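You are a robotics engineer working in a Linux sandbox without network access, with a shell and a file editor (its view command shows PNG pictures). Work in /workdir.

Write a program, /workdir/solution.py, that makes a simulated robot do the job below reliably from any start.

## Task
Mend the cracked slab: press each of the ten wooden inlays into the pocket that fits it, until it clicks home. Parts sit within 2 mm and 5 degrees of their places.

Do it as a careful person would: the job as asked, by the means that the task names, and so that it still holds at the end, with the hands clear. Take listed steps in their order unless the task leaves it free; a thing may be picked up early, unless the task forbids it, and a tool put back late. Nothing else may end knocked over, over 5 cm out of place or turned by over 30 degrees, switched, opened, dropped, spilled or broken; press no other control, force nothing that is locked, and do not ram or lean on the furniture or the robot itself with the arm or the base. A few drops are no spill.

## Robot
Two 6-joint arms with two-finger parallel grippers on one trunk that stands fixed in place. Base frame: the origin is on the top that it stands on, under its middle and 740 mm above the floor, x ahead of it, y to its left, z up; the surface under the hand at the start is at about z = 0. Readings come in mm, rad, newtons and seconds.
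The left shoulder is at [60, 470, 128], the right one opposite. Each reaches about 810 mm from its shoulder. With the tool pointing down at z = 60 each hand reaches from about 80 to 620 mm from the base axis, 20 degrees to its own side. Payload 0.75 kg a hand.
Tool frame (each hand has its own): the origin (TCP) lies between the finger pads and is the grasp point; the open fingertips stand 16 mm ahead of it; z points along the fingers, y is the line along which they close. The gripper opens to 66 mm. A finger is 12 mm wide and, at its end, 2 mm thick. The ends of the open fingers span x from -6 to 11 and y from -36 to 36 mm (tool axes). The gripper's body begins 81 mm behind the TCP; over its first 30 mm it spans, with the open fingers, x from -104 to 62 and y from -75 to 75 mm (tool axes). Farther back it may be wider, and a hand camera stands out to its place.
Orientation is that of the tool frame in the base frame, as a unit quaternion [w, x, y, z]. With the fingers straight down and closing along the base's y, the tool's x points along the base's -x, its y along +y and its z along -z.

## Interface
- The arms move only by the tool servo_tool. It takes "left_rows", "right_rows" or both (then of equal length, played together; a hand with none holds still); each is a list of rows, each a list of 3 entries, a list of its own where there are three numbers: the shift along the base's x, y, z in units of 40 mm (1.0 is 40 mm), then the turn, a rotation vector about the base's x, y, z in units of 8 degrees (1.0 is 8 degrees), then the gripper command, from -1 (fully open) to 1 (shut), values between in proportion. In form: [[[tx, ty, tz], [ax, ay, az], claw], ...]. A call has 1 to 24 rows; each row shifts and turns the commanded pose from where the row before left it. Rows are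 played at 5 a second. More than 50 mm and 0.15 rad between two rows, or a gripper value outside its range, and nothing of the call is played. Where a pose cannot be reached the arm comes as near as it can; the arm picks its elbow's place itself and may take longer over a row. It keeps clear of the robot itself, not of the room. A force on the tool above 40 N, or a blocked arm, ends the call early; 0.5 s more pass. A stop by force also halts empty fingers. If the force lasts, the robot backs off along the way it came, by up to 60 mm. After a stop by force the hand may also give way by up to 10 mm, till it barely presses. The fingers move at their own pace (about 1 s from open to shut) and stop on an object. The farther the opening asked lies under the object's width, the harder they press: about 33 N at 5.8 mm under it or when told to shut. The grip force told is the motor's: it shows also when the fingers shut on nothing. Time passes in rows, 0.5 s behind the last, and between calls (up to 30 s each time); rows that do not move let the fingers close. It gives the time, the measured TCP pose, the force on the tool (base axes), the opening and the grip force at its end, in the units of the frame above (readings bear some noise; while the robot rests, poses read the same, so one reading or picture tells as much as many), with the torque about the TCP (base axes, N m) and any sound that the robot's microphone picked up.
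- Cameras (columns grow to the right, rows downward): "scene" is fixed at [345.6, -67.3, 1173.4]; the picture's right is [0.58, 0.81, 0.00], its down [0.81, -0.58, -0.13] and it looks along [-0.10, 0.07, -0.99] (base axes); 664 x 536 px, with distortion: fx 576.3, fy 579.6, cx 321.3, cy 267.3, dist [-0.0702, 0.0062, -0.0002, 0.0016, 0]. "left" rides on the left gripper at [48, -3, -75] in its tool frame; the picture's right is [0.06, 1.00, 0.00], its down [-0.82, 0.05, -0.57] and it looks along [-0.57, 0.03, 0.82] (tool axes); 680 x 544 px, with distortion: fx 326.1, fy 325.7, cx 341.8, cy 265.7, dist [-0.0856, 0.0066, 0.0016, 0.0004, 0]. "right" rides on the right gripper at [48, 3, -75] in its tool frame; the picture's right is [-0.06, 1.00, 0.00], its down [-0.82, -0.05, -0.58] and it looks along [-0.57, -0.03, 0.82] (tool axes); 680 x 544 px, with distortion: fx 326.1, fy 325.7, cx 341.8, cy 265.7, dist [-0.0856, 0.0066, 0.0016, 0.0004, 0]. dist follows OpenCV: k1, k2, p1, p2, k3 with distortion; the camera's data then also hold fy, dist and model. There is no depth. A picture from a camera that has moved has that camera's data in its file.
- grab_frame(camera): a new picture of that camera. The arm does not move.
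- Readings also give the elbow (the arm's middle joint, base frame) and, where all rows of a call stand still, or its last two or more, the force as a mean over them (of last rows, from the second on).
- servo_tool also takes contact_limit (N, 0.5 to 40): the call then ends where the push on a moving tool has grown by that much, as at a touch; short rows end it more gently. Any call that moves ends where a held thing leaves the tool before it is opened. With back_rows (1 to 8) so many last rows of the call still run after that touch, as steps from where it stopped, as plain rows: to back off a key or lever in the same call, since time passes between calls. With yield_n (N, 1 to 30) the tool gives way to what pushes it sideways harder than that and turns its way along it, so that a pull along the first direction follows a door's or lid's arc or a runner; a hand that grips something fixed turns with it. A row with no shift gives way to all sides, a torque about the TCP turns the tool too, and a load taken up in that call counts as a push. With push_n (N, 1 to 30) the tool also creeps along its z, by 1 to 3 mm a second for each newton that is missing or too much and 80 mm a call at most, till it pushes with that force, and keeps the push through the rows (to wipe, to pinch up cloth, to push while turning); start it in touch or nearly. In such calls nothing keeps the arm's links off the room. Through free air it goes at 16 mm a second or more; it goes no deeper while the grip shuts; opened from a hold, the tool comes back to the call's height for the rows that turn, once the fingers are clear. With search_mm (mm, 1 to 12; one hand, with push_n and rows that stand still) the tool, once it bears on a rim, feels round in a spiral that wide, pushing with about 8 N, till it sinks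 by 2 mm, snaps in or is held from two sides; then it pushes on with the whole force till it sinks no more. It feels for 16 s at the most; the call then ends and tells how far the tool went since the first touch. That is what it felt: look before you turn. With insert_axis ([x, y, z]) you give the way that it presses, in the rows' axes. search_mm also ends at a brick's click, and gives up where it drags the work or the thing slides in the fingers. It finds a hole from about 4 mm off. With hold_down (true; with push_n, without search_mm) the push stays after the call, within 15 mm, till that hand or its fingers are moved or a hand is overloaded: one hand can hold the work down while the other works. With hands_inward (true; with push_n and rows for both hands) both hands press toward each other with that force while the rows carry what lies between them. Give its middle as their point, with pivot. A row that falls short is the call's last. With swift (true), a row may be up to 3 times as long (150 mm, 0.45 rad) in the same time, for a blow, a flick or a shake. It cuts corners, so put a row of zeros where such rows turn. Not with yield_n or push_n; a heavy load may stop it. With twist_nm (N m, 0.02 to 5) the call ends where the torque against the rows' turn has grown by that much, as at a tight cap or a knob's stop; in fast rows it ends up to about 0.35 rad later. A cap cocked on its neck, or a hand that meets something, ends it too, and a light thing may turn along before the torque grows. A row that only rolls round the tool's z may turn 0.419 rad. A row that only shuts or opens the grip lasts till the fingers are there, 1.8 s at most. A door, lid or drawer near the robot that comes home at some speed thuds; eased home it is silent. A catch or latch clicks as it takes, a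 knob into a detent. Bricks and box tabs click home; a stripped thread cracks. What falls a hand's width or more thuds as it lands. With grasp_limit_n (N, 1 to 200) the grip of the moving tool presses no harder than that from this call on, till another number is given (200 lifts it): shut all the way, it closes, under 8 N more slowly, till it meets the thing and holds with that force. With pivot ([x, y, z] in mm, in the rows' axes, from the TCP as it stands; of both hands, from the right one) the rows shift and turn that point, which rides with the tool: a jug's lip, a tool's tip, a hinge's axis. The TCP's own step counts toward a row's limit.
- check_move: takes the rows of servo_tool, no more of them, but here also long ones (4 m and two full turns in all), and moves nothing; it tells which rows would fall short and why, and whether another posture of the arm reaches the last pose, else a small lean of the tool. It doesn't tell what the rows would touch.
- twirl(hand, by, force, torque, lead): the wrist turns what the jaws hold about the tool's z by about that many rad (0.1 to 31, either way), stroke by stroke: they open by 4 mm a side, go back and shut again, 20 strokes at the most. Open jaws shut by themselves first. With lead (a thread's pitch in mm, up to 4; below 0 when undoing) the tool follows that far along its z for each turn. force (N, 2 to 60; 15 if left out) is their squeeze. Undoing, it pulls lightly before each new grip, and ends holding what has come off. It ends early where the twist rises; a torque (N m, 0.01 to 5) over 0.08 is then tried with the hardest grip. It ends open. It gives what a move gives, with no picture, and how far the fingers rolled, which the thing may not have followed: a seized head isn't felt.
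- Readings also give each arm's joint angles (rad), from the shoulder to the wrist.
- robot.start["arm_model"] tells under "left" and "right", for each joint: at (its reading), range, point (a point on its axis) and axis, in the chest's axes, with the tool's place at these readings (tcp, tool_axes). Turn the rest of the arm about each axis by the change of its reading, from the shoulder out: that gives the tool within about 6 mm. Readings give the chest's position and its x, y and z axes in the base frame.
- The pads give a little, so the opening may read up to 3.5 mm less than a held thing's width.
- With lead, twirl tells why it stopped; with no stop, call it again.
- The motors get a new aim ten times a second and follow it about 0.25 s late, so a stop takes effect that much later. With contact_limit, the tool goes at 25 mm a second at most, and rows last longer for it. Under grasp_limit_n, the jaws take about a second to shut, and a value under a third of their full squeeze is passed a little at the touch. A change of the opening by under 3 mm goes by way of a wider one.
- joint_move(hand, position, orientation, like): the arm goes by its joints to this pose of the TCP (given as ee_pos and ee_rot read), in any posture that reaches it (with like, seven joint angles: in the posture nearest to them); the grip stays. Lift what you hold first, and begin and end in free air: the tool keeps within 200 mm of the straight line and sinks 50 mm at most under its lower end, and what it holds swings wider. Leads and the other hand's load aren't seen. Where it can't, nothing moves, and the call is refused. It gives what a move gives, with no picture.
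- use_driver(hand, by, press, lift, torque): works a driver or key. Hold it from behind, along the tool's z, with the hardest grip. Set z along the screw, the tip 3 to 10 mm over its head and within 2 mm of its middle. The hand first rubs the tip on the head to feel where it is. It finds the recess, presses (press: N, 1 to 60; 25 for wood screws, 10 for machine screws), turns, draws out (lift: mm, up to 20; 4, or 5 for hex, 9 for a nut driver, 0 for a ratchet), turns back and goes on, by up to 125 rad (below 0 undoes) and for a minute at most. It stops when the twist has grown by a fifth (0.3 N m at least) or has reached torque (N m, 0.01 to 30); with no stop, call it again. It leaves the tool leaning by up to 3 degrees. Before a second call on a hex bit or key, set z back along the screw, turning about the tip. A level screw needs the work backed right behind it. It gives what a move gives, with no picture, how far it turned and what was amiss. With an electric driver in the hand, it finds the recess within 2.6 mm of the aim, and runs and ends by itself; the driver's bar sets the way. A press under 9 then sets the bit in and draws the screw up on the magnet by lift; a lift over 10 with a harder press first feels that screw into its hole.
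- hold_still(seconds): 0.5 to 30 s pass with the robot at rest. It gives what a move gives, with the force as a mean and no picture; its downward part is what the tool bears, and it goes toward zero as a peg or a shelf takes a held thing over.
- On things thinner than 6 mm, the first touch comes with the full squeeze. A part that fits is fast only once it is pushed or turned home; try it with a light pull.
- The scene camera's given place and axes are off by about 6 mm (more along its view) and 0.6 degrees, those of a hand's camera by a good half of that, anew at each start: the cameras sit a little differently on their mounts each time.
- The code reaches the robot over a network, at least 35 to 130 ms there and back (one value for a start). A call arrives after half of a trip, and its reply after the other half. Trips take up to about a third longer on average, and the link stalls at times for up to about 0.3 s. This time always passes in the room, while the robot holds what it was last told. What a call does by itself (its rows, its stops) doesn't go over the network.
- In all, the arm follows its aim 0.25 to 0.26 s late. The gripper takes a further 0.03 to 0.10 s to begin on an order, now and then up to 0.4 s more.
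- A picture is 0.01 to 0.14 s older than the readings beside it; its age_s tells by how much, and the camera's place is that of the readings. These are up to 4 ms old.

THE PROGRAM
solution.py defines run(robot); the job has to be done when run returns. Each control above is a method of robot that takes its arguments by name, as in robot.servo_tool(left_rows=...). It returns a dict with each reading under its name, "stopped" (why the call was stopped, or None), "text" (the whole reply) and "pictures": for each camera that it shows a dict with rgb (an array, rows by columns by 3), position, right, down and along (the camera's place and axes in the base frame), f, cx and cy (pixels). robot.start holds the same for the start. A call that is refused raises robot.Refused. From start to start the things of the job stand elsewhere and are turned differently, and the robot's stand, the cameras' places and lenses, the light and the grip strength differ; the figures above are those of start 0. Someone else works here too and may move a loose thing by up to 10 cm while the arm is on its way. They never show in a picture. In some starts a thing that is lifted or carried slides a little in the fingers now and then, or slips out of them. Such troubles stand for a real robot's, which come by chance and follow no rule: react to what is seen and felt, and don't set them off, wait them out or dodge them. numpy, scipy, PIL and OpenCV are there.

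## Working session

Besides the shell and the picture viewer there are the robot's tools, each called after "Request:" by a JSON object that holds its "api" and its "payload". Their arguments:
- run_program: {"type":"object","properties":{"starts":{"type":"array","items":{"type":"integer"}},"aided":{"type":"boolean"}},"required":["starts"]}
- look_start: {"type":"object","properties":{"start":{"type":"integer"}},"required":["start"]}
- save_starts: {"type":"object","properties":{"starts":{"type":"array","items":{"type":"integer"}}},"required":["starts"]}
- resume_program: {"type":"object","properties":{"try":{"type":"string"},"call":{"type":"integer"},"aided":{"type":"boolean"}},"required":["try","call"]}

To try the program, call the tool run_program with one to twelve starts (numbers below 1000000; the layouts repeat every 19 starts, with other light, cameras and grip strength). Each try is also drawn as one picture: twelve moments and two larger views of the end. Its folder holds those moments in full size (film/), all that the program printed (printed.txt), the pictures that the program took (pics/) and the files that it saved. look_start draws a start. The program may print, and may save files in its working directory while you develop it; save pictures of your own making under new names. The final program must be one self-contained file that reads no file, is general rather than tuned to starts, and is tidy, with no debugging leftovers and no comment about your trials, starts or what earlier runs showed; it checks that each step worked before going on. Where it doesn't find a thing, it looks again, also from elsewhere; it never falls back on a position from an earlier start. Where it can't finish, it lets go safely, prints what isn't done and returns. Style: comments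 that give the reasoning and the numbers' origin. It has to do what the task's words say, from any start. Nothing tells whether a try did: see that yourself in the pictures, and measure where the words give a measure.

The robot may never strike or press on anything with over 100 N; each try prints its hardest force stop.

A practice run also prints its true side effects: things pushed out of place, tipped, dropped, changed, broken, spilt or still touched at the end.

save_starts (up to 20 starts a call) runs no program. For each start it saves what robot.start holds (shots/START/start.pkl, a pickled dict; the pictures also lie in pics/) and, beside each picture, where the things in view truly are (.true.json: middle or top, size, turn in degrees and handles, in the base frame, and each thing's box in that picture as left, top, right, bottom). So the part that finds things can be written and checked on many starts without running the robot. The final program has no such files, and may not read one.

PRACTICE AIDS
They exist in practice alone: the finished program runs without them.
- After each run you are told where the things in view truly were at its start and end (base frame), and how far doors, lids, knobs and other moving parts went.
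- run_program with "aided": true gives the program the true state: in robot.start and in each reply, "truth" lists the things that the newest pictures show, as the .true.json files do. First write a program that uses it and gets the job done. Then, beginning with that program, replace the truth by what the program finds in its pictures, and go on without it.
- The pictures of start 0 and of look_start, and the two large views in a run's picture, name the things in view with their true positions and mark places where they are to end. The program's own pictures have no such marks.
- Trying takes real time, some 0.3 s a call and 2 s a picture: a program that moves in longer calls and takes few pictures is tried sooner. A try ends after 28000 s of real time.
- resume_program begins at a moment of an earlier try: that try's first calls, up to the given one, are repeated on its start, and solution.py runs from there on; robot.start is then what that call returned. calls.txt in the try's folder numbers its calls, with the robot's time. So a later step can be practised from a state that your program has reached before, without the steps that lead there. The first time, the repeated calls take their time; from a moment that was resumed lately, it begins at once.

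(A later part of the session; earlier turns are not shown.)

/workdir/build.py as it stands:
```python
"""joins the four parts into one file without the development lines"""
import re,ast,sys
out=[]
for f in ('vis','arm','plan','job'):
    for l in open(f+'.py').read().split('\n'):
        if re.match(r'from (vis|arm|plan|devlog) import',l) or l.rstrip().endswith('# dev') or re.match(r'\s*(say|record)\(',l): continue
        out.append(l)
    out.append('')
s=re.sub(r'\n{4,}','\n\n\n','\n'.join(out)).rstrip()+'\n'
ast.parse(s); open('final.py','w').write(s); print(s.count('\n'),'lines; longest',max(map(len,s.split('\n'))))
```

```bash
cd /workdir && sed -n 451,900p vis.py
```

```text
    """Which points are hidden from the eye by convex solids (as walls), grown by so much."""
    hidden = np.zeros(len(points), bool)
    for walls in solids:
        depth = points @ walls[:, :3].T + walls[:, 3] - grow
        rate = (eye - points) @ walls[:, :3].T
        t = -depth / np.where(np.abs(rate) < 1e-9, 1e-9, rate)
        hidden |= np.maximum(np.where(rate < 0, t, 0).max(1), 0) < np.where(rate >= 0, t, 1).min(1)
    return hidden


# ---------------------------------------------------------------------------
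# The fingers, as the hand's camera sees them
# ---------------------------------------------------------------------------
TIP = np.array([2.8, 0.0, 16.0])    # the middle between the fingertips, in the tool's frame


def finger_edges(opening):
    """Each finger's three straight borders, fitted to pictures at two openings."""
    parts = []
    for side in (-1, 1):
        def at(x, out, z):
            return x, side * (opening / 2 + out), z
        parts += [Edges.line(at(7.65, 2.4, 16), at(15.9, 18.9, -24), (0, 0, 1), BRIGHTER, 2.5),
                  Edges.line(at(7.65, 0, 16), at(-2.1, 0, 16), (0, -side, 0), BRIGHTER, 0.7, 2.0),
                  Edges.line(at(-2.1, 0, 16), at(-20.5, 5.1, -34), (0, -side, 0), BRIGHTER, 3.0, 2.5)]
    return Edges.join(parts)


def finger_solids(opening):
    """Convex hulls round the fingers and their roots, in the tool's frame."""
    blade = [(7.65, 0, 16), (7.65, 2.4, 16), (-2.1, 0, 16), (-2.1, 2.4, 16),
             (22.5, 32, -56), (22.5, 4, -56), (-32, 8.3, -65), (-32, 35, -65)]
    root = [(x, y, z) for x, z in ((24, -40), (31, -52), (31, -72), (-32, -72)) for y in (5, 45)]
    return [(np.array(solid) + (0, opening / 2, 0)) * (1, side, 1)
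            for solid in (blade, root) for side in (-1, 1)]


def find_mount(view, nominal, opening):
    """The camera's true pose on the hand, from where the fingers show."""
    edges = finger_edges(opening)
    shifts = itertools.product(np.arange(-12, 12.1, 2), repeat=3)
    guesses = best_guesses(view, edges, [inv(nominal) @ pose(s) for s in shifts], 3, 3)
    at_camera = carried(pose(nominal[:3, 3]))
    cov = at_camera @ spread(3.5, 0.3) @ at_camera.T
    return best_fit(fit_edges(view, lambda _: edges, T, inv(nominal), cov, 9) for T in guesses)


# ---------------------------------------------------------------------------
# Inlays: the frame lies in the middle of the underside, x along the length
# ---------------------------------------------------------------------------
MIDDLE = pose((0, 0, INLAY_HEIGHT / 2))
FLIP = MIDDLE @ pose(turn=(np.pi, 0, 0)) @ inv(MIDDLE)    # it looks the same either way up, but clicks only one way


def about_middle(T, moves):
    """An inlay's pose after moves that are given in the base's axes, about its middle."""
    middle = pose((T @ MIDDLE)[:3, 3])
    return middle @ moves @ inv(middle) @ T


def faces_of(kind, near):
    """The directions in an inlay's frame that can point up as it rests; a round one rolls to suit."""
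    return [EZ, -EZ] + ([unit(near * (1, 1, 0) + 1e-6 * EX)] if kind.round else [EX, -EX, EY, -EY])


def turned_up(direction):
    """The least turn that makes a direction point up."""
    return pose(turn=Rotation.align_vectors([EZ], [direction])[0].as_rotvec())


def squared(kind, T):
    """The pose turned about its middle onto the nearest face."""
    up = max(faces_of(kind, T[2, :3]), key=lambda face: face @ T[2, :3])
    return about_middle(T, turned_up(T[:3, :3] @ up))


def lowered(kind, T, relief):
    """The pose moved up or down till it rests on the ground, whose height relief gives."""
    points = apply(T, SHAPES[kind].edges.at)
    return pose((0, 0, (relief(points) - points[:, 2]).max())) @ T


def prism(kind, levels, step, every=1):
    """Corners and edges of a stack of outlines, and the normals of the two faces at each edge point."""
    rings = np.array([lifted(kind.outline(grow)[::every], z) for grow, z in levels])
    ahead = np.roll(rings, -1, 1)
    up = np.tile((0, 0, 1.0), (1, rings.shape[1], 1))
    faces = np.concatenate([-up, unit(np.cross(ahead - rings, np.roll(rings, -1, 0) - rings))[:-1], up])
    parts, sides = [], []

    def add(a, b, face, other):
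        length = np.linalg.norm(b - a)
        parts.append(Edges.line(a, b, face + other, GREENER, step, min(step, length / 4)))
        sides.append(np.tile([face, other], (len(parts[-1].at), 1, 1)))

    wall = len(levels) // 2
    for i in range(rings.shape[1]):
        for level in range(len(levels)):
            add(rings[level, i], ahead[level, i], faces[level, i], faces[level + 1, i])
        if kind.round or rings[0, i, 0] != 0:
            add(rings[wall - 1, i], rings[wall, i], faces[wall, i - 1], faces[wall, i])
    return rings.reshape(-1, 3), Edges.join(parts), np.concatenate(sides)


class Shape:
    """An inlay as a prism with chamfered ends, and those of its edges that an eye sees."""

    def __init__(self, kind):
        self.kind = kind
        levels = [(-CHAMFER, 0), (0, CHAMFER), (0, INLAY_HEIGHT - CHAMFER), (-CHAMFER, INLAY_HEIGHT)]
        self.corners, self.edges, self.faces = prism(kind, levels, 1.2)
        self.is_shoulder = np.isclose(self.edges.at[:, 2], INLAY_HEIGHT - CHAMFER)
        self.solids = [self.corners] if kind.round else [self.corners[side * self.corners[:, 0] >= 0]
                                                         for side in (-1, 1)]
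        self.walls = [walls_of(solid) for solid in self.solids]

    def seen_from(self, eye, mix=GREENER, creases=True):
        sight = eye - self.edges.at
        facing = np.einsum("nfk,nk->nf", self.faces, sight) > 0
        border = facing[:, 0] != facing[:, 1]
        # Where a side shows below the top, the chamfer between them is one broad step.
        crease = facing.all(1) & self.is_shoulder & creases
        edges = Edges(self.edges.at + crease[:, None] * 0.3 * (np.array([0, 0, 1]) - self.faces[:, 0]),
                      self.edges.along, self.edges.across,
                      np.where(border[:, None], mix, ANY_CHANGE), np.where(border, 0.35, 1.2))
        # One wing may hide the other.
        return edges.pick((border | crease) & (self.kind.round | ~hides(self.walls, edges.at, eye, -0.35)))

    def cover(self, view, T, margin=0):
        return view.cover([apply(T, solid) for solid in self.solids], margin)

    def distance(self, points):
        """Roughly how far points, in the inlay's frame, lie outside it."""
        kind = self.kind
        x, y = np.abs(points[..., 0]), np.abs(points[..., 1])
        beside = (np.hypot(x, y) - kind.width / 2 if kind.round else
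                  np.maximum(x - kind.length / 2, y - kind.waist / 2 - x * (kind.width - kind.waist) / kind.length))
        return np.maximum(beside, np.abs(points[..., 2] - INLAY_HEIGHT / 2) - INLAY_HEIGHT / 2)


SHAPES = {kind: Shape(kind) for kind in KINDS}


def fit_inlay(view, kind, prior, cov, guesses, mix, reach, hidden, blocked=None, creases=True):
    """Fit an inlay near the prior pose, from the best of some guesses (all in the camera's frame).

    The function 'hidden' tells which points lie behind other things.
    """
    def edges_at(T):
        seen_as = FLIP if inv(T)[2, 3] < INLAY_HEIGHT / 2 else np.eye(4)
        edges = SHAPES[kind].seen_from(inv(T @ seen_as)[:3, 3], mix, creases).moved(seen_as)
        return edges.pick(~hidden(apply(T, edges.at)))

    if kind.round:    # its turn about its own axis does not show
        cov = np.linalg.inv(np.linalg.inv(cov) + np.diag([0, 0, 0, 0, 0, 1e8]))
    starts = [prior]
    if guesses is not None:
        starts += list(best_guesses(view, edges_at(prior).pick(slice(None, None, 2)), guesses, 2.5, 3, blocked))
    return best_fit(fit_edges(view, edges_at, T, prior, cov, reach, blocked) for T in starts)


def behind_slab(view, relief, points):
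    """Which points (camera frame) are hidden by the slab, or by the inlays in it."""
    eye, points = view.camera[:3, 3], apply(view.camera, points)
    hidden = np.zeros(len(points), bool)
    for z in (SLAB_TOP, SLAB_TOP + PROUD):
        share = np.clip((z - points[:, 2:]) / np.maximum(eye[2] - points[:, 2:], 1), 0, 1)
        hidden |= (points[:, 2] < z - 1.5) & (relief(points + share * (eye - points)) >= z)
    return hidden


def fit_loose(view, kind, T, reach, tilt, relief, blocked=None):
    """Fit an inlay within so many mm sideways, and degrees of tilt, of a pose in the base frame."""
    prior = inv(view.camera) @ T
    to_own = carried(inv(T) @ pose((T @ MIDDLE)[:3, 3]))
    cov = to_own @ spread((6, 6, 3), (tilt, tilt, 6)) @ to_own.T
    nearby = poses_round(steps(reach, 2), steps(reach, 2), yaw=(-4, 0, 4))
    guesses = inv(view.camera) @ about_middle(T, nearby) if reach else None
    # With the table all round it, only steps towards green count as its outline.
    mix, pixels = (ANY_CHANGE, 5) if relief(apply(T, SHAPES[kind].edges.at)).max() > 0 else (GREENER, 8)
    return fit_inlay(view, kind, prior, cov, guesses, mix, pixels,
                     lambda points: behind_slab(view, relief, points), blocked)


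def fit_in_pocket(view, kind, home, relief):
    """Fit an inlay that stands, perhaps cocked, at some height in its pocket."""
    prior = inv(view.camera) @ home @ pose((0, 0, 3))
    guesses = prior @ poses_round(z=steps(6, 1.5) + 3, roll=steps(24, 6), pitch=steps(24, 3) * 30 / max(kind.length, 30))
    return fit_inlay(view, kind, prior, spread((1, 1, 5), (6, 6, 0.6)), guesses, ANY_CHANGE, 4,
                     lambda points: behind_slab(view, relief, points))


def covered(kind, middles, patch):
    """For each pose of an inlay's middle, the share of a patch's points that show within the box round it.

    Poses and points are given in the camera's frame.
    """
    eyes, rays = -middles[:, None, :3, 3] @ middles[:, :3, :3], patch @ middles[:, :3, :3] + 1e-9
    half = np.array([kind.length, kind.width, INLAY_HEIGHT]) / 2 + 2
    a, b = (-half - eyes) / rays, (half - eyes) / rays
    return (np.minimum(a, b).max(2) < np.maximum(a, b).min(2)).mean(1)


def find_fallen(view, kind, patch, relief, explained):
    """Find an inlay that shows at a patch of points, in any attitude and on any ground; None if it doesn't.

    relief gives the height of the ground under points, and the mask 'explained' covers
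    the edges of known things. Each guess is lowered till it rests on the ground; the
    best ones are varied and tried again.
    """
    _, edges, faces = prism(kind, [(-0.4, 0.4), (-0.4, INLAY_HEIGHT - 0.4)], 5.0, 4 if kind.round else 1)
    edges = edges.moved(inv(MIDDLE))
    edges.mix = 0 * edges.mix
    is_corner = (faces[:, 0] * faces[:, 1]).sum(1) < 0.5
    (x, y, _), patch = patch.mean(0), apply(inv(view.camera), patch)

    def weigh(poses):
        eyes = -np.einsum("nji,nj->ni", poses[:, :3, :3], poses[:, :3, 3])
        facing = np.einsum("pfk,npk->npf", faces, eyes[:, None] - edges.at) > 0
        return (facing[..., 0] != facing[..., 1]) + 0.5 * (facing.all(2) & is_corner)

    def best(poses, blur, keep):
        points = placed(poses, edges.at)
        poses[:, 2, 3] += (relief(points) - points[..., 2]).max(1)
        poses = inv(view.camera) @ poses
        share = covered(kind, poses, patch)
        return view.camera @ best_guesses(view, edges, poses[share >= 0.8 * share.max()], blur, keep, explained, weigh)

    def plausible(fit):
        # The slab's grain offers edges too. But an inlay covers the patch, hides the table and doesn't float.
        T = view.camera @ fit.T
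        return (fit.count > 50 and covered(kind, (fit.T @ MIDDLE)[None], patch)[0] > 0.6
                and view.colours[0][SHAPES[kind].cover(view, fit.T) > 0].mean() < 0.1
                and T[2, 3] - lowered(kind, T, relief)[2, 3] < 7)

    # Upright, on its side or on its end, and turned in steps that move its ends by 5 mm.
    ticks, yaws = steps(14 + kind.length / 4, 3), np.arange(0, 180, 600 / max(kind.length, 40))
    attitudes = [(0, 0, yaw) for yaw in yaws[:1 if kind.round else None]] + [(90, 0, yaw) for yaw in yaws]
    attitudes += [] if kind.round else [(0, 90, yaw) for yaw in range(0, 180, 20)]
    resting = [best(poses_round(x + ticks, y + ticks, yaw=(yaw,)) @ poses_round(roll=(roll,), pitch=(pitch,)), 3.5, 4)
               for roll, pitch, yaw in attitudes]
    poses = best(np.concatenate(resting), 3.5, 100)
    random = np.random.default_rng(0)
    for mm, degrees, blur, keep in ((3, 16, 3.5, 80), (2, 8, 2.5, 40), (1, 4, 2, 8)):
        varied = np.repeat(poses, 9000 // len(poses), 0)
        turns = random.normal(0, degrees * DEG, (len(varied), 3)) * random.integers(0, 2, (len(varied), 3))
        varied[:, :3, :3] = varied[:, :3, :3] @ Rotation.from_rotvec(turns).as_matrix()
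        varied[:, :2, 3] += random.normal(0, mm, (len(varied), 2))
        poses = best(np.concatenate([poses, varied]), blur, keep)

    # One picture tells a tilt poorly, so the inlay rests on a face unless a tilt fits clearly better.
    free = [fit_loose(view, kind, T @ inv(MIDDLE), 0, 8, relief, explained) for T in poses]
    starts = [view.camera @ best_fit(free).T] + [T @ inv(MIDDLE) for T in (*poses, *(group[0] for group in resting))]
    square = [fit_loose(view, kind, lowered(kind, squared(kind, T), relief), 0, 1, relief, explained) for T in starts]
    ranked = sorted(free + square, key=lambda fit: -fit.merit * (1.25 if fit in square else 1))
    return next(filter(plausible, ranked), None)


# ---------------------------------------------------------------------------
# Finding the slab and the loose inlays
# ---------------------------------------------------------------------------
def seat(kind):
    """An inlay's pose in the slab's frame once it is home."""
    return pose((*kind.pocket, -POCKET_DEPTH))


def level(T, z):
    """The pose laid flat at this height."""
    return pose((*T[:2, 3], z), (0, 0, np.arctan2(T[1, 0] - T[0, 1], T[0, 0] + T[1, 1])))


def beyond_slab(xy):
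    """Roughly how far points (in the slab's frame) lie outside its outline."""
    x, y = xy[..., 0], xy[..., 1]
    low, high = (np.interp(y, np.linspace(-220, 220, len(knots)), knots) for _, knots in BAND_BORDERS)
    return np.maximum(np.maximum(low - x, x - high) - BAND_WIDTH, np.abs(y) - SLAB_HALF_LENGTH)


@lru_cache(maxsize=1)
def height_map(filled):
    """Heights above the table, at every mm from -250 to 250 in the slab's frame."""
    grid = lifted(np.indices((501, 501)).reshape(2, -1).T - 250, INLAY_HEIGHT / 2)
    heights = np.where(beyond_slab(grid) < 0, SLAB_TOP, 0)
    for kind in KINDS:
        inside = SHAPES[kind].distance(grid - (*kind.pocket, 0)) < 1
        heights[inside] += INLAY_HEIGHT * (kind in filled) - POCKET_DEPTH
    return heights.reshape(501, 501)


def edges_on_slab(eye, seated):
    """The slab's own lines and those of the inlays in it, as far as an eye sees them."""
    edges = slab_edges(eye, seated)
    for kind in seated:
        edges = edges.pick(~hides(SHAPES[kind].walls, edges.at - seat(kind)[:3, 3], eye - seat(kind)[:3, 3], 1.5))
    for kind in seated:    # they stand proud, and have some play
        proud = SHAPES[kind].seen_from(eye - seat(kind)[:3, 3], ANY_CHANGE, creases=False).moved(seat(kind))
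        proud.blur = proud.blur * 2.5
        edges = Edges.join([edges, proud.pick(proud.at[:, 2] > 1).pick(slice(None, None, 2))])
    return edges


def fit_slab(view, slab, seated, cov, guesses=None, reach=9):
    """Fit the slab near a pose in the base frame; cov is that of the camera's own pose."""
    prior = inv(view.camera) @ slab
    edges = edges_on_slab(inv(prior)[:3, 3], seated)
    starts = [prior]
    if guesses is not None:
        starts = best_guesses(view, edges.pick(slice(None, None, 4)), guesses, 3, 4)
    cov = carried(inv(prior)) @ cov @ carried(inv(prior)).T
    return best_fit(fit_edges(view, lambda _: edges, T, prior, cov, reach) for T in starts)


def locate_slab(view, seated):
    """Find the slab anywhere on the table, as an oblong of wood with no wood round it."""
    step, half, middle = 5.0, 750, np.array([350.0, 0])
    table, wood = view.colours
    evidence = view.plan(np.float32(wood > WOOD) - table, middle, SLAB_TOP, half, step)
    ticks = np.arange(-280, 281, step)
    grid = lifted(np.dstack(np.meshgrid(ticks, ticks, indexing="ij")).reshape(-1, 2), 0)
    matches = []
    for yaw in np.arange(0, 180, 3) * DEG:
        outside = beyond_slab(apply(pose(turn=(0, 0, -yaw)), grid)).reshape(len(ticks), -1)
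        template = np.float32(outside < 0) - 2 * np.float32((outside > 10) & (outside < 40))
        _, score, _, corner = cv2.minMaxLoc(cv2.matchTemplate(evidence, template, cv2.TM_CCORR))
        matches.append((score, yaw, *(middle - half - ticks[0] + step * np.array(corner[::-1]))))
    _, yaw, x, y = max(matches)
    fits = []
    for slab in (pose((x, y, SLAB_TOP), (0, 0, yaw + half_turn)) for half_turn in (0, np.pi)):
        guesses = [inv(view.camera) @ slab @ pose((dx, dy, 0), (0, 0, turn * DEG))
                   for dx, dy in itertools.product(range(-12, 13, 3), repeat=2) for turn in (-3, -1.5, 0, 1.5, 3)]
        fits.append(fit_slab(view, slab, seated, spread(12, (0.5, 0.5, 3)), guesses, 6))
    return best_fit(fits)


@dataclass(eq=False)
class Piece:
    """An inlay as last seen."""
    kind: Kind
    T: np.ndarray
    sharp: bool = True    # seen whole and from near, so that its kind is sure

    @property
    def middle(self):
        return (self.T @ MIDDLE)[:3, 3]

    @property
    def square(self):
        """Resting on a face."""
        return squared(self.kind, self.T)[2, :3] @ self.T[2, :3] > np.cos(4 * DEG)

    @property
    def plain(self):
        """Flat on the table and, as far as is known, right way up."""
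        return self.T[2, 2] > np.cos(4 * DEG) and self.T[2, 3] < 9

    def distance(self, points):
        return SHAPES[self.kind].distance(apply(inv(self.T), points))


def match_outline(view, evidence, middle, kinds):
    """The inlay and pose whose outline best covers the wood in a plan of the picture.

    The evidence is 1 on wood, -1 off it and 0 where the view is blocked.
    """
    eye, half, size = view.camera[:3, 3], len(evidence) // 2, 60

    def trial(kind, yaw):
        T = pose((*middle[:2], 0), (0, 0, yaw))
        template = np.zeros((2 * size + 1,) * 2, np.uint8)
        for solid in SHAPES[kind].solids:
            sight = apply(T, solid) - eye
            flat = eye + sight * (middle[2] - eye[2]) / sight[:, 2:] - middle + size
            hull = cv2.convexHull(np.rint(flat[:, 1::-1] * 16).astype(np.int32))
            cv2.fillConvexPoly(template, hull, 255, cv2.LINE_AA, 4)
        template = np.clip(template / np.float32(127.5) - 1, 0, 1)    # the fill spills half a pixel
        _, score, _, (column, row) = cv2.minMaxLoc(cv2.matchTemplate(evidence, template, cv2.TM_CCORR))
        shown = (np.abs(evidence[row:, column:][:2 * size + 1, :2 * size + 1]) > 0)
        whole = (template * shown).sum() / template.sum()
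        # A slight cost for size prefers the smallest inlay that explains a half-hidden blob.
        return (score - 0.03 * template.sum(), kind, yaw, whole,
                pose((row + size - half, column + size - half, 0)) @ T)

    def best(trials):
        return max(trials, key=lambda t: t[0])

    coarse = [best(trial(kind, yaw) for yaw in np.arange(0, 1 if kind.round else 180, 12) * DEG) for kind in kinds]
    score, kind, _, whole, T = best(trial(kind, yaw + turn * DEG)
                                    for _, kind, yaw, _, _ in sorted(coarse, key=lambda t: -t[0])[:3]
                                    for turn in (-6, -3, 0, 3, 6))
    return kind, T, score / np.maximum(evidence, 0).sum(), whole


def find_pieces(view, slab, borders, kinds):
    """The loose inlays that a picture shows on the table."""
    table, wood = view.colours
    ground = view.ground(INLAY_HEIGHT / 2)
    hidden = (view.blocked > 0) | (ground < borders[0] + 30).any(2) | (ground > borders[1] - 30).any(2)
    for z in (0, SLAB_TOP / 2, SLAB_TOP):
        hidden |= beyond_slab((view.ground(z) - slab[:2, 3]) @ slab[:2, :2]) < 5
    count, labels = cv2.connectedComponents(np.uint8((wood > WOOD) & ~hidden))
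    pieces = []
    for label in np.flatnonzero(np.bincount(labels.ravel()) > 15)[1:]:
        blob = labels == label
        middle = np.r_[ground[blob].mean(0), INLAY_HEIGHT / 2]
        near = cv2.dilate(np.uint8(blob), np.ones((5, 5))) > 0
        ring = (cv2.dilate(np.uint8(blob), np.ones((13, 13))) > 0) & ~near
        if table[ring].mean() < 0.25 or np.ptp(ground[blob], axis=0).max() > 150:
            continue    # not on the table, or too large
        # Half-way between the table's colour and the inlay's lies its true border.
        share = np.clip((wood / np.percentile(wood[blob], 60) - 0.45) * 4, -1, 1)
        evidence = view.plan(np.where(hidden, 0, np.where(near, share, -1)), middle, middle[2], 85)
        if cv2.erode(np.uint8(evidence > 0), np.ones((5, 5))).sum() < 25:
            continue    # a speck, or a sliver of the slab
        kind, T, likeness, whole = match_outline(view, evidence, middle, kinds)
        near_by = np.linalg.norm(middle - view.camera[:3, 3]) < 330
        pieces.append(Piece(kind, T, near_by and whole > 0.9 and likeness > 0.75))
    return pieces


def find_strays(view, slab, known):
    """The patches of wood (some points of each), on the slab or against it, that no known inlay explains.

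    With the slab's dark heartwood as white balance, twice the red less the blue is
    1.6 or more on all four woods of the inlays, and stays under 1.3 on the slab.
    """
    beyond = [beyond_slab((view.ground(z) - slab[:2, 3]) @ slab[:2, :2]) for z in (0, SLAB_TOP / 2, SLAB_TOP)]
    pixel = (view.camera[2, 3] - SLAB_TOP) / view.focal[0]    # mm
    free = view.blocked == 0
    for piece in known:
        free &= SHAPES[piece.kind].cover(view, inv(view.camera) @ piece.T, int(2.5 / pixel) + 1) == 0
    heart = free & (beyond[2] < -2 * BAND_WIDTH - 3)    # within the bark and the sapwood
    odd = free & (view.colours[1] > WOOD) & (np.min(beyond, 0) > 4) & (np.min(beyond, 0) < 45)
    if heart.any():
        smooth = cv2.GaussianBlur(view.rgb, (0, 0), 1 / pixel) + 4
        odd |= heart & ((smooth / np.median(smooth[heart], 0)) @ (2, 0, -1) > 1.4)
    odd = cv2.morphologyEx(np.uint8(odd), cv2.MORPH_OPEN, np.ones((int(3 / pixel) + 1,) * 2))
    view.odd = odd  # dev
    count, labels = cv2.connectedComponents(cv2.dilate(odd, np.ones((int(20 / pixel),) * 2)))
    blobs = sorted(((labels == label) & (odd > 0) for label in range(1, count)), key=lambda blob: -blob.sum())
    patches = []
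    for blob in blobs:
        if blob.sum() * pixel ** 2 > 30:
            z = SLAB_TOP * heart[blob].any() + INLAY_HEIGHT / 2
            patches.append(lifted(view.ground(z)[blob][::blob.sum() // 30 + 1], z))
    return patches
```

```bash
cd /workdir && python build.py && cp final.py solution.py && ls runs/025_start1017 | head && grep -v "^      " runs/025_start1017/say.txt | grep -n "" | sed -n 1,400p | cut -c1-170 | grep -n -i -E "trying|pick|hunt|identify|examine|survey|deliver" | head -150
```

```text
2155 lines; longest 126
calls.txt
film
film.png
log.pkl
pics
printed.txt
records.pkl
say.txt
solution.py
states.pkl
11:11:survey [('b80', 381, 465), ('b64', 313, 367), ('b40', 147, -31), ('b48', 120, -85), ('r30', 521, 157), ('r16', 246, -318), ('b72', 529, 49), ('b56', 434, -344), ('b88'
12:12:pick butterfly 64 left 0.0 [313.3 366.6  11. ] call 21
13:13:  examine butterfly 64 0.91 251 [-0.9  0.3  0.1 -0.   3.7 -1.8]
17:17:deliver butterfly 64 0.0 14.5
20:20:pick butterfly 64 left 0.0 [307.3 377.9  11. ] call 37
21:21:  examine butterfly 64 0.96 265 [ 0.2  0.1 -0.6 -2.4 -2.9 -1.2]
25:25:deliver butterfly 64 0.0 14.8
35:35:pick butterfly 80 left 0.9 [382.2 465.9  11. ] call 60
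36:36:  examine butterfly 80 1.00 210 [-0.7  0.6  1.   0.7 -0.3 -1.5]
40:40:deliver butterfly 80 0.5 15.1
50:50:pick butterfly 40 right 0.0 [146.7 -30.7  11. ] call 81
51:51:  examine butterfly 40 0.84 164 [-0.8  0.5  0.8  0.9 -0.5  0.3]
55:55:deliver butterfly 40 0.0 13.0
65:65:pick butterfly 56 right 0.0 [ 433.6 -344.2   11. ] call 111
66:66:  examine butterfly 56 0.96 222 [ 0.1  0.5 -1.3  0.5 -0.4  0.1]
70:70:deliver butterfly 56 0.0 13.4
80:80:pick round 22 right 0.0 [ 393.7 -446.4   11. ] call 130
81:81:  examine round 22 1.00 144 [-0.   0.1  1.2 -0.4 -1.2 -0. ]
85:85:deliver round 22 0.0 14.1
95:95:pick butterfly 48 right 0.7 [121.1 -86.1  11. ] call 149
96:96:  examine butterfly 48 1.00 228 [-0.3 -0.4  3.  -0.9  0.2  1.2]
100:100:deliver butterfly 48 0.3 12.5
111:111:pick round 16 right 1.6 [ 246.3 -318.4   11. ] call 171
112:112:  examine round 16 0.99 125 [-0.3  0.2  0.2 -0.7 -0.3  0. ]
116:116:deliver round 16 0.3 15.4
132:132:survey [('r30', 521, 157), ('b72', 529, 49), ('b88', 594, -187)]
133:133:hunt [430.  -15.2]
134:134:  identify round 16 0.54 78 [411.7 -21.9  42.   74.9  59.1  59.3]
135:135:  identify butterfly 72 0.57 117 [404.4 -56.6  45.2  66.6  71.8  73.7]
136:136:  identify round 30 0.75 71 [414.9 -31.6  48.8  35.6  36.3  85.2]
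137:137:hunt [529.5  49.3]
138:138:  examine butterfly 72 0.98 280 [ 0.9 -0.1 -1.1  0.3 -0.6  0.6]
139:139:  identify round 16 0.65 89 [426.9  -2.1  36.2  66.4  69.3  69.9]
140:140:hunt [521.4 156.8]
141:141:hunt [ 364.2 -197.8]
142:142:hunt [364.4 -37.8]
143:143:hunt [364.6 122.2]
144:144:hunt [ 110 -540]
145:145:hunt [ 110 -340]
146:146:hunt [ 110 -120]
147:147:hunt [110 120]
148:148:hunt [110 340]
149:149:hunt [ 300 -540]
150:150:hunt [ 300 -340]
151:151:hunt [300 340]
152:152:hunt [300 540]
153:153:hunt [ 490 -540]
154:154:hunt [ 490 -340]
155:155:hunt [ 490 -120]
156:156:hunt [490 120]
157:157:hunt [490 340]
158:158:hunt [490 540]
159:159:Trying again: an inlay is nowhere to be seen
161:161:survey [('r30', 522, 156), ('b88', 594, -187), ('b72', 530, 49)]
162:162:pick round 30 left 10.4 [521.6 156.3  11. ] call 261
163:163:  examine round 30 1.00 80 [ 0.1 -0.1  0.3 -0.1  0.1  0. ]
167:167:deliver round 30 inf 14.6
170:170:pick round 30 right 0.0 [212.   37.7  11. ] call 277
171:171:  examine round 30 0.99 140 [ 0.5  0.4  1.3 -1.   0.5 -0. ]
175:175:deliver round 30 0.0 14.8
185:185:pick butterfly 88 right 14.4 [ 594.1 -187.2   11. ] call 300
186:186:  examine butterfly 88 1.00 194 [ 0.1  0.1 -1.5 -0.   0.2  0.9]
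190:190:deliver butterfly 88 inf 14.5
193:193:pick butterfly 88 left 0.0 [210.7  13.2  11. ] call 317
194:194:  examine butterfly 88 0.97 333 [ 0.2  0.1  0.3 -0.6 -0.6 -0.6]
198:198:deliver butterfly 88 0.0 13.5
208:208:pick butterfly 72 left 17.1 [530.2  48.9   9.9] call 339
209:209:  examine butterfly 72 1.00 164 [ 0.2 -0.  -0.1 -0.2  0.   0.7]
213:213:deliver butterfly 72 inf 14.2
216:216:pick butterfly 72 right 0.0 [211.9  12.8  11. ] call 359
217:217:  examine butterfly 72 0.99 296 [ 0.5 -0.6  0.9  0.8 -0.1  0.7]
221:221:deliver butterfly 72 0.0 13.5
232:232:survey []
233:233:hunt [429.  -16.7]
234:234:  identify round 16 0.84 119 [426.  -30.3  39.3  66.3  71.9  73.4]
235:235:pick round 16 right 41.8 [426.  -30.3  39.3] call 389
239:239:Trying again: the fingers missed the round 16
241:241:survey []
243:243:survey []
244:244:hunt [429.  -16.7]
245:245:  identify round 16 0.85 89 [420.3 -31.9  46.5  49.7  45.4  80.1]
246:246:pick round 16 right 43.2 [420.3 -31.9  46.5] call 406
250:250:Trying again: the fingers missed the round 16
252:252:survey []
254:254:survey []
255:255:hunt [429.  -16.7]
256:256:  identify round 16 0.80 77 [416.6 -16.7  43.9   0.2  43.1  -1.3]
257:257:pick round 16 right 21.5 [416.6 -16.7  43.9] call 426
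260:260:Trying again: the round 16 is not where it was
262:262:survey []
264:264:survey []
265:265:hunt [429.  -16.7]
266:266:  identify round 16 0.73 94 [422.5  -8.2  42.7  64.5  33.8 108.6]
267:267:pick round 16 right 40.2 [422.5  -8.2  42.7] call 440
270:270:Trying again: the round 16 is not where it was
272:272:survey []
274:274:survey []
275:275:hunt [429.  -16.7]
276:276:  identify round 16 0.84 102 [414.6  -8.2  49.6  36.9  37.1  82.8]
277:277:pick round 16 right 22.6 [414.6  -8.2  49.6] call 455
279:279:Trying again: the round 16 is not where it was
281:281:survey []
283:283:survey []
284:284:hunt [429.  -16.7]
285:285:  identify round 16 0.84 112 [427.4  -3.6  36.6  63.3  73.7  62.8]
286:286:pick round 16 left 48.4 [427.4  -3.6  36.6] call 466
290:290:Trying again: the fingers missed the round 16
292:292:survey []
294:294:survey []
295:295:hunt [430.  -15.2]
296:296:  identify round 16 0.77 96 [429.8 -19.9  30.2  64.1  72.8  61.2]
297:297:pick round 16 right 55.0 [429.8 -19.9  30.2] call 487
300:300:Trying again: the round 16 is not where it was
302:302:survey []
304:304:survey []
305:305:hunt [429.  -16.7]
306:306:  identify round 16 0.77 68 [428.5 -19.6  33.8  87.5  25.9  25.8]
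307:307:pick round 16 right 49.3 [428.5 -19.6  33.8] call 500
310:310:Trying again: the round 16 is not where it was
312:312:survey []
314:314:survey []
315:315:hunt [429.  -16.7]
316:316:  identify round 16 0.60 70 [430.6 -14.1  34.   72.6  64.9  64.2]
317:317:hunt [ 364.2 -198.2]
318:318:hunt [364.4 -38.2]
319:319:  identify round 16 0.84 114 [418.3 -23.   39.9  41.7  43.9  74.2]
320:320:pick round 16 right 36.3 [418.3 -23.   39.9] call 520
324:324:deliver round 16 inf 8.9
327:327:pick round 16 right 39.2 [ 504.  -168.5    8. ] call 539
329:329:Trying again: no inlay is within reach
331:331:survey [('r16', 503, -161)]
332:332:pick round 16 right 2.0 [ 503.3 -161.    11. ] call 547
333:333:  examine round 16 1.00 118 [ 0.2 -0.2 -1.3 -0.   0.2  0. ]
337:337:deliver round 16 0.7 15.6
```

Request:
{"api": "run_program", "payload": {"starts": [1019]}}

```text
start 1019: the program ran to its end; ended at 586 s after 390 calls; force stops 0; side effects: none; picture: runs/028_start1019/film.png
truly, at the start (base frame, mm): butterfly inlay middle [479.0, -256.0, 11.0], turned -46.0 degrees; butterfly inlay middle [83.0, 292.0, 11.0], turned 176.0 degrees; butterfly inlay middle [416.0, 394.0, 11.0], turned 129.0 degrees; butterfly inlay middle [282.0, -271.0, 11.0], turned -170.0 degrees; butterfly inlay middle [477.0, 130.0, 11.0], turned -38.0 degrees; butterfly inlay middle [260.0, -177.0, 11.0], turned 12.0 degrees; butterfly inlay middle [552.0, 546.0, 11.0], turned -6.0 degrees; round inlay middle [280.0, 514.0, 11.0], turned 135.0 degrees; round inlay middle [85.0, 14.0, 11.0], turned -50.0 degrees; round inlay middle [442.0, -62.0, 11.0], turned 54.0 degrees; cracked slab middle [318.0, 100.0, 15.0], turned -90.0 degrees
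truly, at the end (base frame, mm): butterfly inlay middle [321.0, 286.0, 29.0], turned -90.0 degrees; butterfly inlay middle [305.0, 231.0, 29.0], turned -90.0 degrees; butterfly inlay middle [313.0, 177.0, 29.0], turned 90.0 degrees; butterfly inlay middle [314.0, 125.0, 29.0], turned 90.0 degrees; butterfly inlay middle [330.0, 73.0, 29.0], turned -90.0 degrees; butterfly inlay middle [321.0, 21.0, 29.0], turned 90.0 degrees; butterfly inlay middle [320.0, -27.0, 29.0], turned 90.0 degrees; round inlay middle [360.0, -81.0, 29.0], turned -113.0 degrees; round inlay middle [278.0, -75.0, 29.0], turned 42.0 degrees; round inlay middle [381.0, 123.0, 29.0], turned 16.0 degrees; cracked slab middle [317.0, 101.0, 15.0], turned -90.0 degrees
Trying again: the round 16 does not go into its pocket
Trying again: the round 16 has swung in the fingers
All ten inlays are home.
```

```bash
cd /workdir && sed -n 111,137p runs/025_start1017/say.txt >/dev/null; awk '/pick round 16 right 1.6/{f=1} f{print} /hunt \[529/{exit}' runs/025_start1017/say.txt | cut -c1-170; cat show.py; ls runs/025_start1017/pics | sed -n 55,110p | tr '\n' ' '
```

```text
pick round 16 right 1.6 [ 246.3 -318.4   11. ] call 171
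  examine round 16 0.99 125 [-0.3  0.2  0.2 -0.7 -0.3  0. ]
  refit 1.00 140 [-0.3  0.4  0.2 -0.3 -0.8  0. ]
      settled 0 [ 0.5 -0.5 -0.4  0.   0.1 -0.4]
  shut 14.4 16
  held 0.96 49 [ 1.8 -0.  -0.8 -0.1 -0.  -0. ]
deliver round 16 0.3 15.4
  still 0.71 36
  held 0.94 47 [-0.2  0.   1.4  0.1  0.   0. ]
  slab 0.89 324 [ 0.4  1.  -1.  -0.3  0.1  0.2]
  still 1.00 50
  held 1.00 50 [ 0. -0.  0. -0. -0. -0.]
  slab 0.80 238 [ 0.6  0.6  0.3 -0.1 -0.5 -0.2]
      settled 5 [-0.3  0.5 -0.2  0.  -0.9  0. ]
  hover [ 0.6  0.1  3.1 -0.8 -0.5 -0. ]
  down [-2.1  1.1 -1.6 -0.3  0.6 -0.2] [4.2 4.7 2.9]
      push 6 [426.7 -17.9  58.7] [2.9 2.9 8.1] False
    #192 311.3 stopped in row 2 (right hand): it sank and bears again, or is held from two sides; the commanded pose is now the measured one []
      push 12 search_mm [423.5 -21.8  45.9] [-2.9 -3.5 -1. ] False
  searched [  0.9  -0.2 -14.1  -0.2   2.9   0.4]
      push 12 [424.3 -20.5  45.9] [-4.6 -4.1 13.7] False
      push 12 [424.4 -20.5  45.8] [-4.6 -5.3 14.1] False
      push 20 [425.3 -18.5  45.7] [-7.  -7.9 21.6] False
      push 2 [425.  -19.5  46. ] [-4.3 -5.1  3.3] False
  still 0.27 13
  held 0.94 68 [ 1.9  0.   5.4 -0.  -5.3  0. ]
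  slab 0.95 692 [-0.1 -0.4 -0.8 -0.2  0.1  0.2]
press home round 16 0.00 0 [-0.2  1.5 -1.7  5.2  0.2  0. ]
  scene slab 0.91 [ 0.2 -0.  -0.9  0.  -0.  -0. ]
survey [('r30', 521, 157), ('b72', 529, 49), ('b88', 594, -187)]
hunt [430.  -15.2]
  identify round 16 0.54 78 [411.7 -21.9  42.   74.9  59.1  59.3]
  identify butterfly 72 0.57 117 [404.4 -56.6  45.2  66.6  71.8  73.7]
  identify round 30 0.75 71 [414.9 -31.6  48.8  35.6  36.3  85.2]
hunt [529.5  49.3]
"""show.py run n n n ... : the pictures of these calls (or the next picture after), side by side"""
import sys,cv2
from devlog import *
def mosaic(ims,cols=3,name='v/a.png',scale=1):
    ims=[cv2.resize(i,(int(680*scale),int(544*scale)),interpolation=cv2.INTER_AREA) for i in ims]
    cols=min(cols,len(ims))
    while len(ims)%cols: ims.append(ims[0]*0)
    cv2.imwrite(name,np.vstack([np.hstack(ims[i:i+cols]) for i in range(0,len(ims),cols)]))
if __name__=='__main__':
    ims=[]
    for a in sys.argv[1:]:
        if not a.isdigit(): P={n:r['pictures'] for n,name,kw,r in read_log('runs/'+a) if name=='grab_frame'}; continue
        n=min(m for m in P if m>=int(a)); (c,p),=P[n].items(); im=np.ascontiguousarray(np.asarray(p['rgb'])[...,::-1]); cv2.putText(im,str(n),(5,20),0,.7,(255,255,255),2); ims.append(im)
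    mosaic(ims,scale=0.8)
104_right.json 104_right.png 107_right.json 107_right.png 117_right.json 117_right.png 119_right.json 119_right.png 121_right.json 121_right.png 136_right.json 136_right.png 138_right.json 138_right.png 142_right.json 142_right.png 145_right.json 145_right.png 147_right.json 147_right.png 157_right.json 157_right.png 159_right.json 159_right.png 163_right.json 163_right.png 166_right.json 166_right.png 168_right.json 168_right.png 178_right.json 178_right.png 180_right.json 180_right.png 184_right.json 184_right.png 188_right.json 188_right.png 190_right.json 190_right.png 203_right.json 203_right.png 205_right.json 205_right.png 210_right.json 210_right.png 212_right.json 212_right.png 214_right.json 214_right.png 229_right.json 229_right.png 234_right.json 234_right.png 236_scene.json 236_scene.png 
```

```bash
cd /workdir && sed -n 180,210p runs/025_start1017/calls.txt | cut -c1-200; python show.py 025_start1017 184 188 190 197 200 203 205 210
```

```text
180 280.6 s grab_frame
181 285.8 s servo_tool
182 285.9 s grab_frame
183 287.5 s servo_tool
184 287.8 s grab_frame
185 289.0 s servo_tool
186 290.1 s servo_tool
187 291.2 s servo_tool
188 292.2 s servo_tool
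189 293.3 s servo_tool
190 295.1 s servo_tool
191 296.4 s servo_tool
192 311.3 s servo_tool
193 313.1 s servo_tool
194 315.0 s servo_tool
195 316.8 s servo_tool
196 318.0 s servo_tool
197 318.2 s grab_frame
198 319.8 s servo_tool
199 321.2 s servo_tool
200 322.5 s servo_tool
201 323.6 s servo_tool
202 323.7 s grab_frame
203 328.9 s servo_tool
204 329.1 s grab_frame
205 333.1 s servo_tool
206 333.2 s grab_frame
207 347.1 s servo_tool
208 351.0 s servo_tool
209 351.1 s grab_frame
210 356.5 s servo_tool
```

```bash
cd /workdir && python show.py 025_start1017 182 184 197 202 204 209
```

```text
(no output)
```

View /workdir/v/a.png

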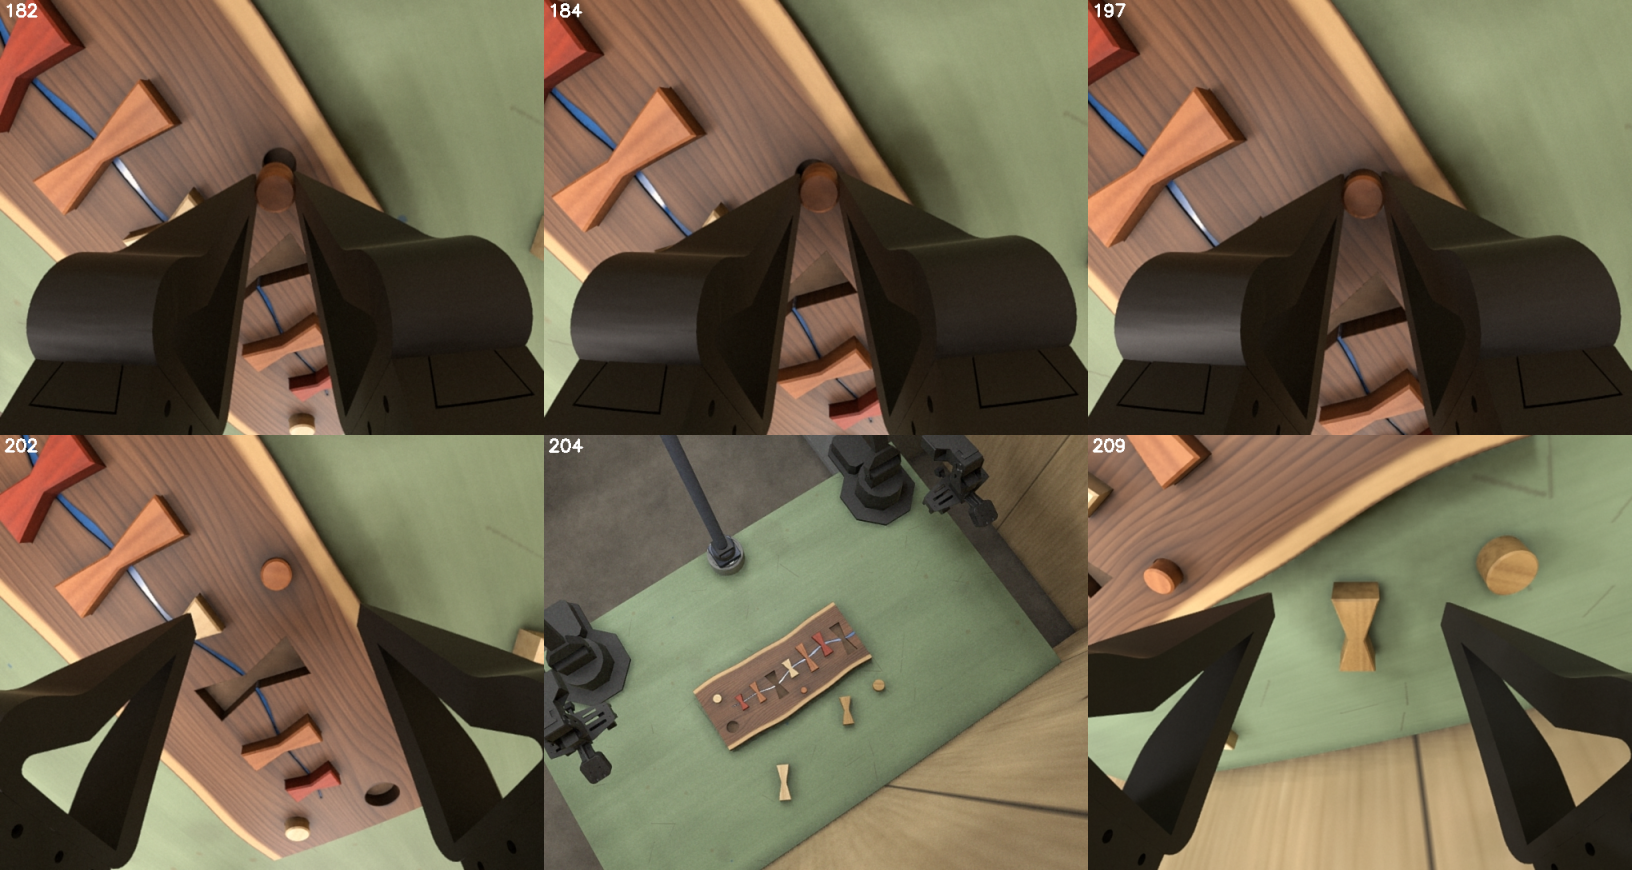

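```bash
cd /workdir && cat devlog.py | head -120; cat ti2.py; cat st.py
```

```text
import pickle,time,numpy as np,copy,os,sys,zlib
np.set_printoptions(precision=1,suppress=True,linewidth=200)
class Spy:
    """logs every call, appending to log.pkl"""
    def __init__(s,robot,n=0):
        s.r=robot; s.start=robot.start; s.Refused=robot.Refused; s.n=n; s.f=open('log.pkl','wb'); pickle.dump((n,'start',{},robot.start),s.f)
    def __getattr__(s,name):
        f=getattr(s.r,name)
        def call(**kw):
            r=f(**kw); s.n+=1
            pickle.dump((s.n,name,kw,r),s.f); s.f.flush()
            extra=[l for l in r['text'].split('\n') if l.startswith('heard') or 'short' in l or 'reach' in l]
            if extra or r['stopped']: say('    #%d'%s.n,r.get('clock'),r['stopped'] or '',extra)
            return r
        return call
def read_log(d):
    out=[]
    with open(d+'/log.pkl','rb') as f:
        while True:
            try: out.append(pickle.load(f))
            except EOFError: return out
def draw(v,*things,name=None,zoom=1):
    import cv2
    from vis import apply
    im=cv2.resize(v.rgb[...,::-1].astype('u1'),None,fx=zoom,fy=zoom,interpolation=cv2.INTER_CUBIC)
    for (T,e),c in zip(things,[(0,0,255),(255,255,0),(0,255,0),(255,0,255)]*3):
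        px=v.project(apply(T,e.at))
        for p in px[v.shows(px)]: cv2.circle(im,(round((p[0]+.5)*zoom-.5),round((p[1]+.5)*zoom-.5)),0 if zoom<2 else 1,c,-1)
    if name: cv2.imwrite(name,im)
    return im
LOG=None
def say(*a): print(*a,flush=True,file=LOG)
def to_file():
    global LOG
    LOG=open('say.txt','w')
def both(*a): print(*a,flush=True); say(*a)
SAVE=True
def checkpoint(job):
    if not SAVE: return
    r=job.robot; job.robot=None
    for a in job.arms: a.robot=None
    with open('states.pkl','ab') as f: pickle.dump((r.n,pickle.dumps(job)),f)
    attach(job,r)
def attach(job,r):
    job.robot=r
    for a in job.arms: a.robot=r
def states(d):
    out={}
    with open(d+'/states.pkl','rb') as f:
        while True:
            try: n,b=pickle.load(f); out[n]=b
            except EOFError: return out
def record(job,what,arm,view,**kw):
    with open('records.pkl','ab') as f:
        pickle.dump(dict(n=job.robot.n,what=what,side=arm.side if arm else 'scene',opening=arm and arm.opening,mount=arm and arm.mount,camera=view.camera,slab=job.room.slab,seated=list(job.room.seated),borders=job.room.borders,**kw),f)
def records(d,what=None):
    from vis import View,inv,apply,finger_solids
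    pics={n:r['pictures'] for n,name,kw,r in read_log(d) if name=='grab_frame'}
    with open(d+'/records.pkl','rb') as f:
        while True:
            try: r=pickle.load(f)
            except EOFError: return
            if what and r['what'] not in what: continue
            v=View(pics[r['n']][r['side']]); v.camera=r['camera']
            if r['side']!='scene': v.blocked=v.cover([apply(inv(r['mount']),s) for s in finger_solids(r['opening'])],5)
            r['view']=v; yield r
class Replay:
    class Refused(Exception): pass
    def __init__(s,d): s.log=read_log(d); s.start=s.log[0][3]; s.n=s.log[0][0]; s.i=0
    def __getattr__(s,name):
        def call(**kw):
            s.i+=1; s.n+=1; assert s.log[s.i][1]==name,(s.n,name); return s.log[s.i][3]
        return call
def resume(robot,d,n,at=None):
    """the job as it stood at call n of that try"""
    job=pickle.loads(states('/workdir/runs/'+d)[n]); attach(job,Spy(robot,n)); return job
"""re-run identify_fallen on records: ti2.py run..."""
from devlog import *
import devlog, job as J
from job import *
import sys
J.record=lambda *a,**k:None
class A: pass
for run in sys.argv[1:]:
  d='runs/'+run
  L={n:r for n,name,kw,r in read_log(d)}
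  for r in records(d,['identify']):
    v,n=r['view'],r['n']
    near=min((t for t in L[n].get('truth',[]) if 'inlay' in t['name']),key=lambda t:np.linalg.norm(np.array(t['centre'][:2])-r['xy'][:2]),default=None)
    print(run,n,'xy',r['xy'][:2],near and (near['size'],near['centre'],near['yaw'],near['tilt']),'| was',[(k.name,'%.2f %d'%(f.share,f.count)) for f,k in r['fits']])
    j=Job.__new__(Job); j.arms=[]; j.parked=[]; j.room=room=Room([]); room.slab=r['slab']; room.loose=r['loose']; room.seated=r['filled']; room.fallen=r['fallen']; room.borders=r['borders']
    xy=r['xy'][:2]; xy=r['patch'] if 'patch' in r else next((p for p in find_strays(v,room.slab,room.inlays) if np.linalg.norm(p.mean(0)[:2]-xy)<3),np.r_[xy,11][None]); t0=time.time(); p=j.identify_fallen(v,xy); print('   %.1fs'%(time.time()-t0),end=''); print('   =>',p and (p.kind.name,p.middle,p.square))
"""insertion statistics: st.py glob"""
import sys,glob,re,numpy as np
np.set_printoptions(precision=1,suppress=True,linewidth=200)
rows=[]
def vec(l): return np.array(re.search(r'\[(.*?)\]',l).group(1).split(),float)
for f in sorted(glob.glob('runs/%s*/say.txt'%sys.argv[1])):
    cur=None
    for l in open(f):
        if l.startswith('deliver'): kind=' '.join(l.split()[1:3]); cur=None
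        elif l.startswith('  hover'): cur=dict(run=f[5:-8],kind=kind,hover=vec(l),search=False,push6=False,click=False,uns=uns); rows.append(cur)
        elif 'settled' in l: uns='uns' in l
        elif cur is None: continue
        elif l.startswith('  down'): cur['down']=vec(l); cur['F']=vec(l[l.index(']')+1:])
        elif 'push 6' in l: cur['push6']=True
        elif l.startswith('  searched'): cur['search']=True; cur['after']=vec(l)
        elif 'snap' in l: cur['click']=True
        elif l.startswith(('pick','Trying','press home')): cur=None
for t in ('round','butterfly'):
    R=[r for r in rows if r['kind'].startswith(t) and 'down' in r]
    print(t,len(R),'direct',sum(not r['push6'] for r in R),'push',sum(r['push6'] and not r['search'] for r in R),'search',sum(r['search'] for r in R),'no click',sum(not r['click'] for r in R),'unsettled',sum(r['uns'] for r in R))
if len(sys.argv)>2:
    for r in rows:
        if 'down' in r and re.search(sys.argv[2],r['kind']) and (r['push6'] or not r['click'] or len(sys.argv)>3): print(r['run'][9:],r['kind'][0]+r['kind'][-2:],r['hover'],r['down'],'%.0f'%r['F'][2],r.get('after','-'),'' if r['click'] else 'NOCLICK')
```

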